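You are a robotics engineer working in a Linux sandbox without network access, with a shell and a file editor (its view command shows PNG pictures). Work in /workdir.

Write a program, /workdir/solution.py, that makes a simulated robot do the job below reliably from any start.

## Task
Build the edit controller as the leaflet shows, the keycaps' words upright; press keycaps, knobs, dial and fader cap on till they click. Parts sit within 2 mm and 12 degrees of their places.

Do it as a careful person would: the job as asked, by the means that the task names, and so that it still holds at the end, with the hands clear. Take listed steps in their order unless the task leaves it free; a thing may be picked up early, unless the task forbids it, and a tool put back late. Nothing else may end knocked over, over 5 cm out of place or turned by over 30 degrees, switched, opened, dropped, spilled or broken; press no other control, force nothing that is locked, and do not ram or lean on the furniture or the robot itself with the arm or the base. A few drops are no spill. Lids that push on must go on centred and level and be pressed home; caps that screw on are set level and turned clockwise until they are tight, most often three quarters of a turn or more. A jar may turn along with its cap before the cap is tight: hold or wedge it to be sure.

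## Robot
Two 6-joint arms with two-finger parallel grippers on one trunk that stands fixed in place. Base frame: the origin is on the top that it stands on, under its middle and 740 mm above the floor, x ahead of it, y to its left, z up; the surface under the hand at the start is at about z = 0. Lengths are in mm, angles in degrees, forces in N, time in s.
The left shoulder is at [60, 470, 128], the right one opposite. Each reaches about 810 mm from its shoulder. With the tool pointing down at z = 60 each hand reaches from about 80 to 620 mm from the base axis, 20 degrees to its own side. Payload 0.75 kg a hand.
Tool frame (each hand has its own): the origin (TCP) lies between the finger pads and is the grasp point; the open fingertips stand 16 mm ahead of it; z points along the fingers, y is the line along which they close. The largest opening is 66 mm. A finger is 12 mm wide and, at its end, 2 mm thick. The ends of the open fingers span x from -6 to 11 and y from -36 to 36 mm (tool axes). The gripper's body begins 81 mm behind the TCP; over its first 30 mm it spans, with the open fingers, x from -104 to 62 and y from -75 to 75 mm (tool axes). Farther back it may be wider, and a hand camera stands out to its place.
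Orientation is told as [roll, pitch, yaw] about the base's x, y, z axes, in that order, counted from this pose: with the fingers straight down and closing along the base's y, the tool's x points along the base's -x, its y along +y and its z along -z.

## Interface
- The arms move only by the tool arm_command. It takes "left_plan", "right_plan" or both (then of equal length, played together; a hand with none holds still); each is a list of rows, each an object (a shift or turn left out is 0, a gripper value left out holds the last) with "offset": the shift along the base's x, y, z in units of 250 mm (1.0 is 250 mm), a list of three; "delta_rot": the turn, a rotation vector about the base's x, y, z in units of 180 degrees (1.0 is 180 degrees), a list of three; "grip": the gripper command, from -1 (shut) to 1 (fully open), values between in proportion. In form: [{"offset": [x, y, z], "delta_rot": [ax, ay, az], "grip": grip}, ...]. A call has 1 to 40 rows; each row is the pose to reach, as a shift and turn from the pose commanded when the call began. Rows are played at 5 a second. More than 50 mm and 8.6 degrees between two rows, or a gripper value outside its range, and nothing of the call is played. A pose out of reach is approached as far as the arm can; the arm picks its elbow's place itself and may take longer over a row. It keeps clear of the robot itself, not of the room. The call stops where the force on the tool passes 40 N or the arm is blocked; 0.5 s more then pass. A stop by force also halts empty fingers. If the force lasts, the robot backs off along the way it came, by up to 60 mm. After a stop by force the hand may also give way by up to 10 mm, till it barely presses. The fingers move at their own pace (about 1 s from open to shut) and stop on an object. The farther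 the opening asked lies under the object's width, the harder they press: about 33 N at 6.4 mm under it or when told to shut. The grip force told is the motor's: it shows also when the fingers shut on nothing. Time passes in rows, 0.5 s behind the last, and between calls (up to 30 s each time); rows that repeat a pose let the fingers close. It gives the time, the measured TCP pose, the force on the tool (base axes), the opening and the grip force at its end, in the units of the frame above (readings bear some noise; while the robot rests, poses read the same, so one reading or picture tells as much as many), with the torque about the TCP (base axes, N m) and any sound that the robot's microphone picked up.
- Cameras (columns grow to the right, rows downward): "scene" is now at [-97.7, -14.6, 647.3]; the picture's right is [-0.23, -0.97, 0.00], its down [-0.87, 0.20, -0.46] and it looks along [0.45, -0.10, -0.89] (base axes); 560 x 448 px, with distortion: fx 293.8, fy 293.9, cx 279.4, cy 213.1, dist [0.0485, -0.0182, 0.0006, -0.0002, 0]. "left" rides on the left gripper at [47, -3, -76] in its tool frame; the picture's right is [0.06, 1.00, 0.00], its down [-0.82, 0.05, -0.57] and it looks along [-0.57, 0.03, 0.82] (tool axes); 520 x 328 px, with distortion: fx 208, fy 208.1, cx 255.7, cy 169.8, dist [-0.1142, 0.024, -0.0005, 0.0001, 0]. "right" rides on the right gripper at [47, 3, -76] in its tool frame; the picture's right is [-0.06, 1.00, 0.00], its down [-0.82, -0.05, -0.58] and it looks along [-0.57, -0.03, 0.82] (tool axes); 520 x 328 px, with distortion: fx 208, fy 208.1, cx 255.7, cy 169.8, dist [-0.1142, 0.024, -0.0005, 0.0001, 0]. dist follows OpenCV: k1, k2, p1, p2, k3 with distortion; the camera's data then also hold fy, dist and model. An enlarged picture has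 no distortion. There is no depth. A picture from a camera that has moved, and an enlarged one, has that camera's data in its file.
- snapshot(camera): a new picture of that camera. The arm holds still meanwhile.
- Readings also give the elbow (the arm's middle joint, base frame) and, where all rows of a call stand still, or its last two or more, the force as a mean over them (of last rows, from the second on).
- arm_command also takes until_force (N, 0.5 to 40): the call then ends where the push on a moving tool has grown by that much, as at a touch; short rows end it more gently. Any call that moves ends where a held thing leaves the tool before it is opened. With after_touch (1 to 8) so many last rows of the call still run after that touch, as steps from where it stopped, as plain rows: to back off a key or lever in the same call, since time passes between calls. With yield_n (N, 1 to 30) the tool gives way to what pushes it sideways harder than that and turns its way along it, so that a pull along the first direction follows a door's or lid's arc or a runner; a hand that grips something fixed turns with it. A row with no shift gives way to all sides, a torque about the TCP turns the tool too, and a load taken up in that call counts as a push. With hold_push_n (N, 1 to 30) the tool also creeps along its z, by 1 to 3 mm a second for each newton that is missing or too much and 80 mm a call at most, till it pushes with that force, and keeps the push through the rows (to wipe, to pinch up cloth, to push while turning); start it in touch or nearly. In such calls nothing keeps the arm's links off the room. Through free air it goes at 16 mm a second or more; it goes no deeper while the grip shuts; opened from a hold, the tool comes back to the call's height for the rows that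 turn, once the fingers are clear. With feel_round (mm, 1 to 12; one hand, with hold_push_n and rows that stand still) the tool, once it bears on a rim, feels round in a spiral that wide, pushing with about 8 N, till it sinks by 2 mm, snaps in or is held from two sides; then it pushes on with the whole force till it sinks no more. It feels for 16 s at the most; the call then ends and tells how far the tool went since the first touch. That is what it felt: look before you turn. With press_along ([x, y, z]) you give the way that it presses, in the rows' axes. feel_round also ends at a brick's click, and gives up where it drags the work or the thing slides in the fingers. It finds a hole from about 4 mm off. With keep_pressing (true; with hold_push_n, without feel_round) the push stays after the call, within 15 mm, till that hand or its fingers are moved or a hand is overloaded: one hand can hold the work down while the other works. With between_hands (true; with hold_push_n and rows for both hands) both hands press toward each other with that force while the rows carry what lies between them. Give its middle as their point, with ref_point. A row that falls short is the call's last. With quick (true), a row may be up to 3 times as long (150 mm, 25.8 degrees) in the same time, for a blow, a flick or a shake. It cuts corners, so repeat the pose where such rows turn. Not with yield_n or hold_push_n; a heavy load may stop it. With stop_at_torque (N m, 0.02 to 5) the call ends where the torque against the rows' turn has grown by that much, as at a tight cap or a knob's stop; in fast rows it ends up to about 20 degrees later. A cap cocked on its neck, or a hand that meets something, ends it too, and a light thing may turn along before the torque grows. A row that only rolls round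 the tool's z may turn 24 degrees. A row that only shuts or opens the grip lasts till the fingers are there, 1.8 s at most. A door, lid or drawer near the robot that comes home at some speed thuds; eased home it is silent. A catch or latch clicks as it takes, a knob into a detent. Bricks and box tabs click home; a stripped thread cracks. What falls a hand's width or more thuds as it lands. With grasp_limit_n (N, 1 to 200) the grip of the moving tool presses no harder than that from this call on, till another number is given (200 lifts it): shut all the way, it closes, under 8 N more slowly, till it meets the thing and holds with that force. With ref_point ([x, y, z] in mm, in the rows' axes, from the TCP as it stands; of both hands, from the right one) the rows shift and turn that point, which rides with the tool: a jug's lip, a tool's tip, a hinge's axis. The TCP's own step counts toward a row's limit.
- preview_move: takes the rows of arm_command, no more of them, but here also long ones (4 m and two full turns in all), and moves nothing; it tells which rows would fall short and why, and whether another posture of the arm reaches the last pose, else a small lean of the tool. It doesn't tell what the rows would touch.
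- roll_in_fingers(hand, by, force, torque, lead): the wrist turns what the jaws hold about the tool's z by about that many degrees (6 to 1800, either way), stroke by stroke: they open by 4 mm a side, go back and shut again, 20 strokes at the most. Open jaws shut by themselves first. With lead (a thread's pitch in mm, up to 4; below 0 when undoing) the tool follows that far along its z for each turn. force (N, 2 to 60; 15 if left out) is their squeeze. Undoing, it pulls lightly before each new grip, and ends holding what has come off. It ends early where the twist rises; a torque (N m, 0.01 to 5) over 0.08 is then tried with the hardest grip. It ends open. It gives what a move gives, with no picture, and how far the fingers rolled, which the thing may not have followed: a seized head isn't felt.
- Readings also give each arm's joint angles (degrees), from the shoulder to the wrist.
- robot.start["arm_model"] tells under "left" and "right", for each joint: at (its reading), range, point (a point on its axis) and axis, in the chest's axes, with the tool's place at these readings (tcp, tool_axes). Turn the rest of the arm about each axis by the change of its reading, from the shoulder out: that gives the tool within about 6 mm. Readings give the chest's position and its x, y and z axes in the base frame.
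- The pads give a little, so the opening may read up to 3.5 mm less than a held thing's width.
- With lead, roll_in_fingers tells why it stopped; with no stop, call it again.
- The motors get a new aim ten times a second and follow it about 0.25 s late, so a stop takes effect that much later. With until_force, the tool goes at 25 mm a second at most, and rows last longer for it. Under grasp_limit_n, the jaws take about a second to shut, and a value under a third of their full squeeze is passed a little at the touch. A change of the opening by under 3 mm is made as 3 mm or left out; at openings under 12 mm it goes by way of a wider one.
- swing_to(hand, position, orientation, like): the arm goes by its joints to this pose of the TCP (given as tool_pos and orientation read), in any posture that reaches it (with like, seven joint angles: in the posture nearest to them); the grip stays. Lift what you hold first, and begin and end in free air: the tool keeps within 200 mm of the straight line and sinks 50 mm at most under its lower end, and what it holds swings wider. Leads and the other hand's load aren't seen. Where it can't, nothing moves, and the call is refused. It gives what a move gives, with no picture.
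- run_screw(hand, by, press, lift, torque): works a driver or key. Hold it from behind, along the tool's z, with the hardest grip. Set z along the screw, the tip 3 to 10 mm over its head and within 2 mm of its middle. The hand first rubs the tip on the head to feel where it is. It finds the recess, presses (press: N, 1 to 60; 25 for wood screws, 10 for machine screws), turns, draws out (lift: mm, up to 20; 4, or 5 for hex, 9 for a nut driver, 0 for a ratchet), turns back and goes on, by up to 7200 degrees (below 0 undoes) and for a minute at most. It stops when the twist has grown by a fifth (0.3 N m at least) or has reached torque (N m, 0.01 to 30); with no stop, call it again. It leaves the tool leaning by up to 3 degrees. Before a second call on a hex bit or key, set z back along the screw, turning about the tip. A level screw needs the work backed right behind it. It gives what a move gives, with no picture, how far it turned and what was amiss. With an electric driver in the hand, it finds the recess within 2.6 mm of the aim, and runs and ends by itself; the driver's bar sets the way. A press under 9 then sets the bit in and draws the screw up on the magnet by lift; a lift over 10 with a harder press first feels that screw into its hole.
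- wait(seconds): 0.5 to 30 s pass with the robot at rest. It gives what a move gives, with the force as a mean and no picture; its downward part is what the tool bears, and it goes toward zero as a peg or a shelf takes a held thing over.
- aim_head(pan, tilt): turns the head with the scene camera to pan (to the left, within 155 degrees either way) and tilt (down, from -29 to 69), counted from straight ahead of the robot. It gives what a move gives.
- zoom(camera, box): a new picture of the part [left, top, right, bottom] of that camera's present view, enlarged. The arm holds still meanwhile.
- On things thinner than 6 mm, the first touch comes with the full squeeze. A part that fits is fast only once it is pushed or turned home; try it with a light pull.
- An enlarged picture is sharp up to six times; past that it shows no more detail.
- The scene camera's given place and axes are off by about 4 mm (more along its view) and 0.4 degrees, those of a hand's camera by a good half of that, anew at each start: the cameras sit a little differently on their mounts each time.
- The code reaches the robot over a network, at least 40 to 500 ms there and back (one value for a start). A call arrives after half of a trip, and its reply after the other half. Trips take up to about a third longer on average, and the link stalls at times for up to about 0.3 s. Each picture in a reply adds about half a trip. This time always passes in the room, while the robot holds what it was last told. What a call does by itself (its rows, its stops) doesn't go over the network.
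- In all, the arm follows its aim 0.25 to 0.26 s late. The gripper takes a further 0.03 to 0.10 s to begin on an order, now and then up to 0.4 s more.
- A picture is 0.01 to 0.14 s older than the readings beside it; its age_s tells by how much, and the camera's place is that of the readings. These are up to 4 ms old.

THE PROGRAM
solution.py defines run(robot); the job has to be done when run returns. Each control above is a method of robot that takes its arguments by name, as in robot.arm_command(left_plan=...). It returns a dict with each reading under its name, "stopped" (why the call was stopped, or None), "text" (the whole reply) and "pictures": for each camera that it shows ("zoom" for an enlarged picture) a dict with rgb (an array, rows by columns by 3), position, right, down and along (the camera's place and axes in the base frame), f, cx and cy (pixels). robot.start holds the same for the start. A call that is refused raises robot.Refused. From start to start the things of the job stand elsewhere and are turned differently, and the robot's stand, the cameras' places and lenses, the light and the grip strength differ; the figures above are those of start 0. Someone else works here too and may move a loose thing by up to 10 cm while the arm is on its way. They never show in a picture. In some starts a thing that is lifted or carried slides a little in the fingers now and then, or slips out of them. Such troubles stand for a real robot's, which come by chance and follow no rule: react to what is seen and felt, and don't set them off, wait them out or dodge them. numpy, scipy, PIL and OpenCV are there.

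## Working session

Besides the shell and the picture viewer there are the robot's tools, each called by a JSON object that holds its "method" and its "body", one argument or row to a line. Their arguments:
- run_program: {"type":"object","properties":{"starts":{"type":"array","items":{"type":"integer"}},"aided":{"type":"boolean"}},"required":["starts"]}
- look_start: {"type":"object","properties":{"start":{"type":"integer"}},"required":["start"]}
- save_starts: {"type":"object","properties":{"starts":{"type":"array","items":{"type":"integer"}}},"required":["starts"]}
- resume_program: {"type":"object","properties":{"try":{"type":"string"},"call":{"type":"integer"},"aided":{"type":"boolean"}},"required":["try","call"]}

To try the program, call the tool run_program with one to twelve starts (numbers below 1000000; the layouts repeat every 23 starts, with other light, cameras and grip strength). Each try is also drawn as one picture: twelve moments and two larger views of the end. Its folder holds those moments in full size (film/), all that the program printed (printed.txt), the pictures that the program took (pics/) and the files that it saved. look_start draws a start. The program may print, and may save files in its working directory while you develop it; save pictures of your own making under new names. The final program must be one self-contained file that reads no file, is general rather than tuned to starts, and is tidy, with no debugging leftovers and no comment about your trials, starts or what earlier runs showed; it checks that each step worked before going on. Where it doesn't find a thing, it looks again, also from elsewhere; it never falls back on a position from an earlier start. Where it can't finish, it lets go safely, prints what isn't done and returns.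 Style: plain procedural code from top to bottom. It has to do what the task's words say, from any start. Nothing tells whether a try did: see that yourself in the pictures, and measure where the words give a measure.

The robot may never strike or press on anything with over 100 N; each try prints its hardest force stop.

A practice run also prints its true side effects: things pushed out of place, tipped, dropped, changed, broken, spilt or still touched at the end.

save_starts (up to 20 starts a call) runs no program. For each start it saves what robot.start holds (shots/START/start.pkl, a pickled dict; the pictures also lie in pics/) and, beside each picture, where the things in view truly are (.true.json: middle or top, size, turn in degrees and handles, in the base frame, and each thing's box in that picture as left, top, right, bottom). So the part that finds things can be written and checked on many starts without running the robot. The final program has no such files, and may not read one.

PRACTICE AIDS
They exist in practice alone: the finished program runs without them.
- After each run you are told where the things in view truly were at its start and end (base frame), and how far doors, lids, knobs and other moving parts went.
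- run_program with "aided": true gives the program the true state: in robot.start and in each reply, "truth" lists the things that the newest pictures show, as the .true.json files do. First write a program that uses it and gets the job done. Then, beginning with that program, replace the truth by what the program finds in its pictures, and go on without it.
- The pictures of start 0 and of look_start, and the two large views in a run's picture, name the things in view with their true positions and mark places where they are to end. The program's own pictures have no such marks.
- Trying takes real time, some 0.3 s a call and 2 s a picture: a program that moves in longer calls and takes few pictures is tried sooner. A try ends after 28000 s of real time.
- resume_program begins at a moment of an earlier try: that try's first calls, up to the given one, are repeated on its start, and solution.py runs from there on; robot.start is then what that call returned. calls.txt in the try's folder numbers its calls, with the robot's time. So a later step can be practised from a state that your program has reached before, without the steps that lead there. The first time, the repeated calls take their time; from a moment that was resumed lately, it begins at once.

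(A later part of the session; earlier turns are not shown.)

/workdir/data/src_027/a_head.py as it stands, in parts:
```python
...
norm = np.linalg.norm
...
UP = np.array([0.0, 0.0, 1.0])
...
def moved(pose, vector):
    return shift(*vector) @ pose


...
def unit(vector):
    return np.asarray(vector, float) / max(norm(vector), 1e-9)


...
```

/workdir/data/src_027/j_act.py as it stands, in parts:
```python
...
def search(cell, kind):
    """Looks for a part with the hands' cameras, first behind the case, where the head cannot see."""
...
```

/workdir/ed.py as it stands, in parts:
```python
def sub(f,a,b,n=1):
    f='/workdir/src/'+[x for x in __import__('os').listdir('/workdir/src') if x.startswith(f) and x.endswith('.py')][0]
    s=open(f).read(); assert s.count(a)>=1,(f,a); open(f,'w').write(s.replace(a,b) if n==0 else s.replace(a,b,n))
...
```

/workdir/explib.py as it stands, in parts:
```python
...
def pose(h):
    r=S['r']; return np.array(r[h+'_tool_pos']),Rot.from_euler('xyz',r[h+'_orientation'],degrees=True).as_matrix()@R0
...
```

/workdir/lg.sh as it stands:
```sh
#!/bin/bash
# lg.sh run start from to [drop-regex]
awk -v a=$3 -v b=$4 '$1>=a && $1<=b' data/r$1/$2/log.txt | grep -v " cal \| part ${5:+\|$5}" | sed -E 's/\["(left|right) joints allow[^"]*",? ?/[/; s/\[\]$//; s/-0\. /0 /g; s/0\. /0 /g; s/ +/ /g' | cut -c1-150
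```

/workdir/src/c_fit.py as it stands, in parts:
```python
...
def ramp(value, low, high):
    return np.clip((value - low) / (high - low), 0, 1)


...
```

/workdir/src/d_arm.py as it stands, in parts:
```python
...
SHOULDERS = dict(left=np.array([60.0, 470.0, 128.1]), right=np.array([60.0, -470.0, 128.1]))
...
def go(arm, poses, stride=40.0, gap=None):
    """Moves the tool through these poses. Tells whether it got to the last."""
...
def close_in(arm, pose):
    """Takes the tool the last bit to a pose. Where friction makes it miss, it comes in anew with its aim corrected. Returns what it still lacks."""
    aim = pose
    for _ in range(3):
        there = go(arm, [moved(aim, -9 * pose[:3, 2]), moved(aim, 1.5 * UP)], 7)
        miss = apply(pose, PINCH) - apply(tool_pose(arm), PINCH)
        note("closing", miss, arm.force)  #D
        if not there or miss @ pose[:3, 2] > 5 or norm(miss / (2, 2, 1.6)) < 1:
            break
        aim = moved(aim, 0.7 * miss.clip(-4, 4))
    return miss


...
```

```bash
cd /workdir; ./lg.sh 30 2019 205 425 "closing\|faces" | cut -c1-140
```

```text
206 311s see IN keycap 0.56 [-1. -2.6 -3.7 4.1 -3.9 2. ]
206 311s locate 1 0.83 [-5.9 -10.9 -1.9 -22.8 79.3 75.6]
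206 311s MOVE IN keycap right 0.08 [275.5 -288.3 36.5] 0.00 40.00 None
208 316s CREEP [-1.5 1.3 -1.2]
208 316s see IN keycap 0.70 [-0.6 -0.9 0 0 -0.2 -1.1]
210 320s closed in [0.5 0.3 0.8] [0.5 0.2 1. ]
211 322s shut 23.00 24.00
214 326s CREEP [-0.1 1. -0.6]
214 326s hold IN keycap 0.89 [1.1 0 -2.6 0 -1.3 0 ]
215 326s case 0.77 [0.2 -0.1 0.1 0.6 0 -0.2]
218 335s case 0.74 [-1.1 1.4 0.1 -3.6 -2.3 0 ]
218 335s set on IN keycap 0 [2.1 -3.1 6. ] [0.4 -0.9 0.7 -0.2 0.2 -0.1] [0.6 1.7 4.7]
220 339s CREEP [-0.4 1.7 1.5]
220 339s hold IN keycap 0.93 [0 0 0.1 0 0.8 0 ]
221 339s case 0.78 [0.1 -0.3 0 0.1 0.1 0.1]
223 346s CREEP [-0.5 1. -0.1]
223 346s case 0.71 [-1. 1.4 0.1 -3.1 -1.9 -0.2]
223 346s AGAIN [0 -0.5 6.7] [1.2 1. 3.1] 3.67
226 351s CREEP [-0.8 0.9 -0.2]
226 351s case 0.74 [-1.1 1.9 0.1 -3.6 -2.2 0 ]
226 351s set on IN keycap 1 [0.6 -0.3 6.2] [-1.2 2.5 0.8 -3. -2.1 0 ] [1. 0.9 6.3]
228 355s hold IN keycap 0.93 [0 0 0 0 0.1 0 ]
229 355s case 0.76 [0.1 0 -0.3 0 0.1 0 ]
232 364s CREEP [-0.5 1.1 -0.2]
232 364s case 0.70 [-0.3 0.1 0.4 -1. -0.7 -0.2]
232 364s set on IN keycap 2 [-0.2 0.6 1.5] [-0.5 1.2 0.1 0 -0.1 -0.1] [-0.2 0.8 2.4]
237 372s CREEP [-0.9 1.1 0 ]
237 372s case 0.80 [0.4 -0.3 0.4 0 -0.2 0 ]
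238 372s after IN keycap 0.76 [0.1 0 1.4 0 0.1 0 ]
242 380s case 0.75 [-1.3 2. 0.1 -3.6 -2.3 -0.2]
242 380s press 10 [4.6 -5. -0.9] [1.7 2.3 6.3] 
244 387s PRESS AGAIN IN keycap [4.6 -5. ]
245 387s CREEP [-0.5 1. 0.1]
245 387s case 0.81 [0.1 0.1 0 0 0 -0.1]
249 395s CREEP [-0.8 1. -0.1]
249 395s case 0.77 [-1.1 1.8 0.5 -3.7 -2.6 0 ]
249 395s press 10 [1.8 0.1 -0.8] [-0.6 -2.6 5.4] 
250 399s press 14 [1.7 1.4 -1. ] [1.1 2.3 17.2] 
251 400s press 18 [1.9 1.6 -1.1] [0.2 -0.3 19.5] 
252 402s press 22 [2.1 1.4 -1.1] [1.1 3.7 25.6] 
253 403s SOUND ['heard: snap'] ['heard']
253 403s press 26 [1.7 1.8 -1.7] [0.4 2.5 28.1] ['heard: snap']
255 407s MOVE MARK keycap right 0.08 [215.7 -228.4 36.1] 0.00 40.00 None
257 410s CREEP [-1.4 1.5 -0.9]
257 410s see MARK keycap 1.00 [-0.5 -0.3 1. 0 0 -0.3]
260 416s closed in [0.3 0.4 0.1] [0.4 1.2 1.5]
261 417s shut 23.00 24.00
264 422s CREEP [0.2 1.2 -0.6]
264 422s hold MARK keycap 0.96 [2.1 0 -0.9 0 0.3 0 ]
265 422s case 0.77 [-0.4 0 -0.3 0.1 0.1 0 ]
270 432s case 0.73 [-0.8 1.8 0.3 -3.8 -2.2 -0.3]
270 432s set on MARK keycap 0 [-0.5 -1.4 5.9] [-1.7 1.8 2.1 0 0.7 -0.1] [1. 0.7 10.5]
272 437s hold MARK keycap 0.98 [0 0 0.1 0 -0.1 0 ]
273 437s case 0.76 [0.4 0 0 0 0.2 -0.1]
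277 447s CREEP [-0.4 1.2 -0.3]
277 447s case 0.73 [-1.4 1.7 0.1 -3.7 -2.3 -0.1]
277 447s set on MARK keycap 1 [2. -1.4 5.9] [0.1 1.4 1.9 0.1 0.5 0 ] [1.2 1.2 5.5]
279 451s hold MARK keycap 0.95 [0 0 -0.1 0 -0.1 0 ]
280 451s case 0.77 [0.1 0.1 0.1 -0.1 0 -0.1]
283 459s case 0.73 [-1.1 1.5 0.3 -3.7 -2.5 -0.1]
283 459s set on MARK keycap 2 [-0.5 0.2 8.4] [-2.3 3. 4.1 0 0.5 -0.3] [1.2 1.7 6. ]
285 464s CREEP [-0.5 1.2 0.5]
285 464s hold MARK keycap 0.98 [0 0 0 0 0 -0.]
286 464s case 0.76 [0 -0.1 0 0.1 0 0.1]
290 473s CREEP [-0.6 1.1 -0.1]
290 473s case 0.74 [-1.3 1.6 0.3 -3.8 -2.6 -0.2]
290 473s set on MARK keycap 3 [0.4 -0.1 8.5] [-1.6 2.9 4.2 -0.2 0.7 -0.1] [-0.6 0.2 7.7]
292 478s hold MARK keycap 0.99 [0 0 0 0 -0.1 0 ]
293 478s case 0.75 [0.1 -0.2 -0.3 0 0 -0.1]
295 485s CREEP [-0.4 1.1 0 ]
295 485s case 0.71 [-1.3 1.9 0.5 -3.7 -2.4 -0.1]
295 485s set on MARK keycap 4 [0.1 -1.8 9.2] [-1.9 1.4 5.4 -0.2 0.5 -0.3] [-0.2 -1.3 6.1]
297 489s CREEP [-0.2 1.1 0.1]
297 489s hold MARK keycap 0.99 [0 0 0 0 0 -0.]
298 489s case 0.75 [-0.3 0.1 0.2 0 -0.1 0.1]
300 496s CREEP [-0.3 1.1 0 ]
300 496s case 0.72 [-1. 1.8 0.1 -3.7 -2.3 -0.2]
300 496s set on MARK keycap 5 [-0.4 0.6 9.4] [-2.1 3.9 5.1 -0.1 0.7 -0.2] [2.8 1.2 8.9]
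302 500s hold MARK keycap 0.99 [0 0 0 0 0 -0.]
303 500s case 0.76 [0.4 0.2 0 0.1 0 0 ]
305 508s case 0.72 [-1.3 1.5 0.5 -3.8 -2.5 -0.2]
305 508s set on MARK keycap 6 [0.3 1.9 9.5] [-1.7 4.8 5.3 0 0.6 -0.1] [0.4 -2. 5.7]
307 512s CREEP [-0.6 1.1 0.1]
307 512s hold MARK keycap 0.99 [0 0 0 0 0 -0.]
308 512s case 0.79 [-0.1 -0.1 0 0 0.1 0 ]
310 520s case 0.72 [-0.9 1.8 0.2 -3.8 -2.5 -0.2]
310 520s set on MARK keycap 7 [-0.5 -1.2 9.5] [-2.2 2. 5.2 -0.1 0.5 -0.3] [1. -1.6 7.2]
312 524s CREEP [-0.6 1. 0.1]
312 524s hold MARK keycap 0.99 [0 0 0 0 0 -0.]
313 524s case 0.76 [0 -0.2 -0.2 -0.1 -0.1 0 ]
315 531s CREEP [-0.4 1.1 -0.1]
315 531s case 0.74 [-1.1 1.8 0.3 -3.7 -2.4 -0.2]
315 531s set on MARK keycap 8 [1.6 0.4 9.3] [-0.3 3.7 5.3 -0.1 0.6 -0.2] [1.7 1.2 8.1]
317 535s CREEP [-0.6 1.4 -0.1]
317 535s hold MARK keycap 0.98 [0 0 0 0 0.1 0 ]
318 535s case 0.75 [-0.2 0.2 0 0 0 0 ]
322 545s CREEP [-0.6 0.9 0 ]
322 545s case 0.72 [-0.7 1.5 0.7 -3.8 -2.7 -0.2]
322 545s set on MARK keycap 9 [-2.1 -0.3 7.2] [-3.5 2.6 3. -0.1 0.6 0 ] [-0.2 0.1 7.3]
324 549s CREEP [-0.4 1.1 0.1]
324 549s hold MARK keycap 0.98 [0 0 0 0 0 -0.]
325 549s case 0.76 [0.3 -0.1 0.2 0 0 0 ]
327 556s case 0.73 [-1. 1.5 0.3 -3.7 -2.5 -0.2]
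327 556s set on MARK keycap 10 [0.4 -1.3 9.1] [-1.3 1.7 4.9 0 0.7 -0.1] [2.2 2.1 9.3]
329 560s CREEP [-0.8 1. -0.1]
329 560s hold MARK keycap 0.99 [0 0 0 0 0 -0.]
330 560s case 0.75 [0.1 -0.2 -0.1 0 0 0 ]
333 569s CREEP [-0.6 1. -0.1]
333 569s case 0.74 [-1.3 2. 0.5 -3.7 -2.4 -0.1]
333 569s set on MARK keycap 11 [2.3 -0.6 7.5] [0.4 2.6 3.7 -0.3 0.5 0 ] [0.7 0.1 6.8]
335 573s CREEP [-0.4 1.3 0 ]
335 573s hold MARK keycap 0.99 [0 0 0 0 0 -0.]
336 573s case 0.78 [-0.2 0.2 0.1 0 0 0 ]
338 581s case 0.73 [-0.8 1.7 0.3 -3.8 -2.5 -0.2]
338 581s set on MARK keycap 12 [-2.8 1.4 9.4] [-4.3 4.6 5. 0 0.7 -0.2] [1.4 0.9 9.7]
340 585s CREEP [-0.7 1.3 0.2]
340 585s hold MARK keycap 0.98 [0 0 0 0 0.1 0 ]
341 585s case 0.76 [0.1 -0.3 0.1 0 0.1 0 ]
344 593s case 0.75 [-1. 2.1 0.1 -3.7 -2.4 -0.1]
344 593s set on MARK keycap 13 [3.6 -2.7 7.4] [1.9 0.5 3.4 -0.3 0.3 0.2] [-0.8 -1.5 6.4]
344 593s TROUBLE True
359 600s survey 0.90 [198.5 -53.5 39.5 6.2 -3.2 -131.2] [290.1 -47. 15. 0 0 0.4]
359 600s still switch 0.58
359 600s still switch 0.71
359 600s still switch 0.73
359 600s still switch 0.72
359 600s still switch 0.71
361 612s CREEP [1.1 0 -0.7]
361 612s hold MARK keycap 0.99 [0 0 0 0 0 -0.]
362 612s case 0.77 [0.7 -0.1 1. 0.2 -0.1 -0.3]
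364 620s CREEP [-0.4 0.9 -0.6]
364 620s case 0.73 [-1.3 1.5 0.1 -3.8 -2.5 0 ]
364 620s set on MARK keycap 0 [1.3 -2.9 9.3] [-0.8 -0.2 5.1 -0.1 0.6 -0.1] [0.6 -0.8 6.7]
366 624s CREEP [-0.3 1.1 0 ]
366 624s hold MARK keycap 0.99 [0 0 0 0 0.1 0 ]
367 624s case 0.78 [-0.2 -0.4 -0.1 0 0 0.1]
369 631s case 0.72 [-0.9 2.2 0.2 -3.8 -2.6 -0.1]
369 631s set on MARK keycap 1 [-0.9 0.1 9.6] [-2.6 3.7 5.1 -0.2 0.6 -0.3] [1.7 -0.4 6.8]
371 635s hold MARK keycap 0.99 [0 0 0 0 0.1 0 ]
372 635s case 0.76 [0 0.5 -0.1 0 -0.1 0 ]
374 643s case 0.72 [-1. 1.5 0.6 -3.8 -2.5 -0.1]
374 643s set on MARK keycap 2 [-0.1 0.2 9.4] [-1.9 3.1 5.4 -0.2 0.7 -0.3] [0.5 0.3 6.8]
376 647s CREEP [-0.4 0.9 0.1]
376 647s hold MARK keycap 0.99 [0 0 0 0 0.1 0 ]
377 647s case 0.77 [0.1 -0.2 0 0 0.1 0 ]
379 654s CREEP [-0.4 0.9 -0.2]
379 654s case 0.73 [-1. 1.8 0.6 -3.9 -2.6 -0.1]
379 654s set on MARK keycap 3 [0.7 1.5 9.4] [-1.1 4.7 5.2 -0.1 0.6 -0.2] [2.4 1.2 8.1]
381 658s CREEP [-0.3 1.3 0.2]
381 658s hold MARK keycap 0.99 [0 0 0 0 0 -0.]
382 658s case 0.76 [0 -0.2 0 0 -0.1 0 ]
386 668s CREEP [-0.7 1.1 0.1]
386 668s case 0.72 [-1.1 1.6 0.6 -3.8 -2.4 -0.2]
386 668s set on MARK keycap 4 [-0.5 -1.3 7.5] [-2.2 1.6 3.7 0 0.6 -0.1] [0.2 0.4 8.1]
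388 671s CREEP [-0.7 1. 0.1]
388 671s hold MARK keycap 0.99 [0 0 0 0 0 -0.]
389 671s case 0.76 [0.1 0 0.1 0 0.1 0 ]
393 681s CREEP [-0.5 1.1 -0.2]
393 681s case 0.74 [-1.2 1.7 0.3 -3.8 -2.5 -0.1]
393 681s set on MARK keycap 5 [2.5 -0.2 6.6] [0.6 2.8 2.5 0 -0.1 -0.1] [-1.8 -0.8 8.5]
395 685s CREEP [-0.3 1.3 0.3]
395 685s hold MARK keycap 0.99 [0 0 -0.1 0 0.1 0 ]
396 685s case 0.77 [0 -0.1 -0.1 0 0.1 -0.1]
400 695s CREEP [-0.6 1.2 0 ]
400 695s case 0.72 [-1.2 1.8 0.5 -3.9 -2.7 -0.1]
400 695s set on MARK keycap 6 [0.3 -1.1 6.7] [-1.7 1.8 2.6 -0.1 0.2 0.2] [0.2 -1. 8.2]
402 699s CREEP [-0.9 1.3 0 ]
402 699s hold MARK keycap 0.99 [0 0 0 0 0.3 0 ]
403 699s case 0.71 [0.2 0 0.2 -0.1 -0.1 0 ]
407 709s CREEP [-0.2 1. -0.2]
407 709s case 0.57 [-0.5 1.3 -0.4 -3.7 -0.9 -1.2]
407 709s set on MARK keycap 7 [-3.1 2. 1.7] [-3.1 2. 1.7 0 0.3 0 ] [1.1 2.5 4.6]
409 713s CREEP [-0.6 1.1 0.4]
409 713s hold MARK keycap 0.99 [0 0 0 0 0.1 0 ]
410 713s case 0.66 [-0.1 0.3 0 0 -0.2 0.3]
414 723s CREEP [-0.4 1. -0.1]
414 723s case 0.62 [-1.4 2. 0.5 -3.8 -2.6 0 ]
414 723s set on MARK keycap 8 [2.8 -1.1 5.3] [0.7 1.9 1.4 0 0.5 0 ] [-0.2 0.8 5.7]
416 727s CREEP [-0.6 1.1 0.3]
416 727s hold MARK keycap 0.98 [-0.1 0 0.1 0 0 0 ]
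417 727s case 0.59 [0 -0.1 0.3 0.2 -0.2 0.2]
417 727s PUT ASIDE MARK keycap 18
420 739s set down [0.8 2.2 2.3] [-0.9 0.4 -0.3]
424 743s CREEP [-0.8 2.5 0.6]
424 743s see MARK keycap 1.00 [-1.3 -2.1 0.8 0 0 -0.2]
424 743s MOVE MARK keycap right 0.06 [115.5 -236.3 21.8] 0.00 40.00 None
```

```bash
cd /workdir; grep -n "STEPS" -A12 src/b_z_parts.py | head -50; cat > t_tip.py <<'EOF'
import glob,re,numpy as np
def nums(s): return [float(x) for x in re.findall(r'-?\d+\.\d*',s)]
seqs=[]
for f in sorted(glob.glob('data/r2[6-9]/*/log.txt')+glob.glob('data/r30/*/log.txt')):
    cur=[];tip=0
    for l in open(f).read().split('\n'):
        if re.match(r'\d+ \d+s case ',l):
            v=nums(l.split(' case ')[1]); tip=np.hypot(*v[4:6]) if len(v)>6 else 0
        if ' set on ' in l:
            m=re.search(r'set on ([a-zA-Z ]+) (\d+) ',l); v=nums(l[m.end():])
            if m.group(2)=='0': cur=[]; seqs.append((f[5:-8],m.group(1),l.split()[0],cur))
            cur.append((tip,v))
n=np.array([len(s[3]) for s in seqs]); t=np.array([max(c[0] for c in s[3])>2 for s in seqs])
print('untipped',np.bincount(n[~t])); print('tipped',np.bincount(n[t]))
for s,k in zip(seqs,t):
    if k and len(s[3])>=3 and '2019' not in s[0]:
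        print(s[:3])
        for tip,v in s[3]: print('    %.1f'%tip,v[:3],v[3:6],v[-1])
EOF
python3 t_tip.py | head -150
```

```text
59:STEPS = ([new_step(SWITCHES, place, -8, 0) for place in SOCKETS] + [new_step(key, place, 11.7, 18) for key, place in zip(KEYS, SOCKETS)]
60-         + [new_step(FADER_CAP, LEVER, 1.5, 10.5)] + [new_step(KNOBS, place, 2, 12) for place in SHAFTS]
61-         + [new_step(SHUTTLE_RING, HUB, 0, 5.5), new_step(JOG_DIAL, HUB, 5.7, 15.6)])
62-
63-
untipped [  0 526 368  43   6   2   2   0   0   1   1]
tipped [ 0 15 44  7  1  1  0  0  0  1  0  0  0  0  1]
('r26/101', 'IN keycap', '327')
    3.5 [-2.2, -2.0, 3.9] [-3.8, -0.1, 0.1] 2.5
    3.8 [2.8, 2.4, 6.2] [1.0, 4.6, 1.2] 5.2
    0.3 [-0.9, 1.1, 1.9] [-0.6, 1.6, 1.7] 2.4
('r26/101', 'OUT keycap', '422')
    3.8 [1.7, -2.7, 5.8] [0.4, -0.2, 3.9] 6.2
    3.7 [0.5, 2.3, 6.2] [-0.6, 4.9, 4.4] 10.6
    0.2 [-1.0, 0.2, 1.6] [-1.3, 0.2, 1.0] 2.8
('r26/119', 'knob', '546')
    3.5 [2.5, 2.4, 9.8] [0.8, 1.0, 5.8] 1.9
    5.3 [-0.8, 0.7, 8.2] [-3.5, -1.1, 0.8] 3.0
    5.2 [-0.8, 0.7, 7.9] [-3.2, -1.2, 0.9] 4.6
    0.7 [-0.6, 0.3, 3.9] [-0.3, 0.3, 4.1] 2.4
('r29/2004', 'jog dial', '643')
    7.4 [-0.6, 1.5, 12.5] [-0.6, 1.5, 12.5] 14.0
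    0.7 [2.2, -0.8, 10.1] [2.7, -1.2, 11.6] 12.5
    0.2 [0.1, -0.5, 3.5] [0.0, -0.3, 3.9] 1.4
('r29/2010', 'switch', '94')
    3.6 [1.5, -2.3, 9.8] [0.3, -0.8, 5.9] 7.8
    3.7 [1.8, -0.9, 11.6] [-0.4, 0.5, 7.7] 9.7
    3.4 [-2.3, -0.3, 7.2] [-2.5, 1.1, 3.3] 5.1
    3.6 [0.4, 1.1, 9.4] [-1.1, 2.7, 5.6] 8.2
    0.2 [-2.6, -0.4, 2.6] [-2.2, -0.4, 2.5] 2.7
('r30/2021', 'switch', '223')
    3.3 [-1.5, -0.8, 8.4] [-0.6, 0.1, 4.7] 6.7
    0.4 [1.1, 1.5, 8.2] [1.1, 2.0, 7.8] 9.1
    0.3 [0.3, -0.3, 3.6] [0.2, 0.2, 3.4] 2.3
('r30/2027', 'shuttle ring', '658')
    0.5 [-0.1, 3.2, 3.6] [-0.3, 3.0, 3.4] 7.9
    2.2 [0.0, -1.2, 4.9] [-0.4, -0.6, 4.5] 9.1
    0.2 [0.1, -0.1, 0.4] [-0.2, -0.0, 0.5] 5.3
```

```bash
cd /workdir; grep -n "def ramp" -A4 src/*.py; cat ed.py; python3 - <<'EOF'
from ed import *
sub('d_arm','''    aim = pose
    for _ in range(3):
        there = go(arm, [moved(aim, -9 * pose[:3, 2]), moved(aim, 1.5 * UP)], 7)
''','''    outward = (pose[:3, 3] - SHOULDERS[arm.hand]) * (1, 1, 0)
    aim = moved(pose, 1.5 * UP - ramp(norm(outward), 600, 280) * (1.8 * unit(outward) + 3.2 * UP))
    for _ in range(3):
        there = go(arm, [moved(aim, -9 * pose[:3, 2]), aim], 7)
''')
sub('d_arm','''        if not there or miss @ pose[:3, 2] > 5 or norm(miss / (2, 2, 1.6)) < 1:
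''','''        if not there or arm.force @ pose[:3, 2] < -7 or norm(miss / (2.2, 2.2, 1.8)) < 1:
''')
EOF
tail -c 300 src/g_parts.py | cat -A | tail -6; head -5 src/h_faces.py | cat -A; cat build.py
```

```text
src/c_fit.py:38:def ramp(value, low, high):
src/c_fit.py-39-    return np.clip((value - low) / (high - low), 0, 1)
src/c_fit.py-40-
src/c_fit.py-41-
src/c_fit.py-42-def likeness(rgb, material):
def sub(f,a,b,n=1):
    f='/workdir/src/'+[x for x in __import__('os').listdir('/workdir/src') if x.startswith(f) and x.endswith('.py')][0]
    s=open(f).read(); assert s.count(a)>=1,(f,a); open(f,'w').write(s.replace(a,b) if n==0 else s.replace(a,b,n))
def cut(f,a,b,new):
    f='/workdir/src/'+[x for x in __import__('os').listdir('/workdir/src') if x.startswith(f) and x.endswith('.py')][0]
    s=open(f).read(); i=s.index(a); j=s.index(b,i) if b else len(s); open(f,'w').write(s[:i]+new+s[j:])
def survey(cell):$
    view = head_view(cell)$
    if view is not None:$
        take_stock(cell, view)$
$
$
$
$
# ---------------------------------------------------------------- telling top from bottom, and reading the words$
$
def face_drawing(kind, top):$
import glob,sys,re
s=''.join(open(f).read() for f in sorted(glob.glob('/workdir/src/*.py')))
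if '--final' in sys.argv: s=''.join(l for l in s.splitlines(True) if not l.rstrip().endswith('#D'))
else:
    for f in ['/workdir/debug.py']+sys.argv[1:]: s+='\n\n'+open(f).read()
s=s.rstrip()+'\n'
compile(s,'solution.py','exec'); open('/workdir/solution.py','w').write(s); print(s.count('\n'),'lines')
```

```bash
cd /workdir; python3 - <<'EOF'
p='src/g_parts.py'; s=open(p).read().rstrip('\n')+'\n'; open(p,'w').write(s)
EOF
python3 build.py && cp solution.py data/solution_031.py && timeout 250 python3 t_mock.py 6 12 2>&1 | tail -12; python3 -c "
print([(s,s%23) for s in range(2030,2072) if s%23 in (3,4,9,14,15,17,18,19,20,21)])"
```

```text
1705 lines
All parts are mounted.
6 15 0 6 {'MOVE': 25, 'PRESS AGAIN': 2, 'END': 1}
All parts are mounted.
7 16 0.03 5 {'MOVE': 22, 'MISSED': 2, 'PRESS AGAIN': 2, 'search': 1, 'END': 1}
All parts are mounted.
8 18 0.08 6 {'MOVE': 27, 'MISSED': 3, 'STOP': 3, 'SHORT': 2, 'TROUBLE': 1, 'PRESS AGAIN': 1, 'END': 1}
All parts are mounted.
9 21 0 4 {'MOVE': 20, 'PRESS AGAIN': 1, 'END': 1}
All parts are mounted.
10 0 0.03 7 {'MOVE': 28, 'PRESS AGAIN': 5, 'STOP': 1, 'SHORT': 1, 'TROUBLE': 1, 'MISSED': 1, 'END': 1}
All parts are mounted.
11 3 0.08 6 {'MOVE': 30, 'MISSED': 2, 'STOP': 5, 'SHORT': 2, 'TROUBLE': 2, 'PUT ASIDE': 1, 'search': 2, 'END': 1}
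[(2033, 9), (2038, 14), (2039, 15), (2041, 17), (2042, 18), (2043, 19), (2044, 20), (2045, 21), (2050, 3), (2051, 4), (2056, 9), (2061, 14), (2062, 15), (2064, 17), (2065, 18), (2066, 19), (2067, 20), (2068, 21)]
```

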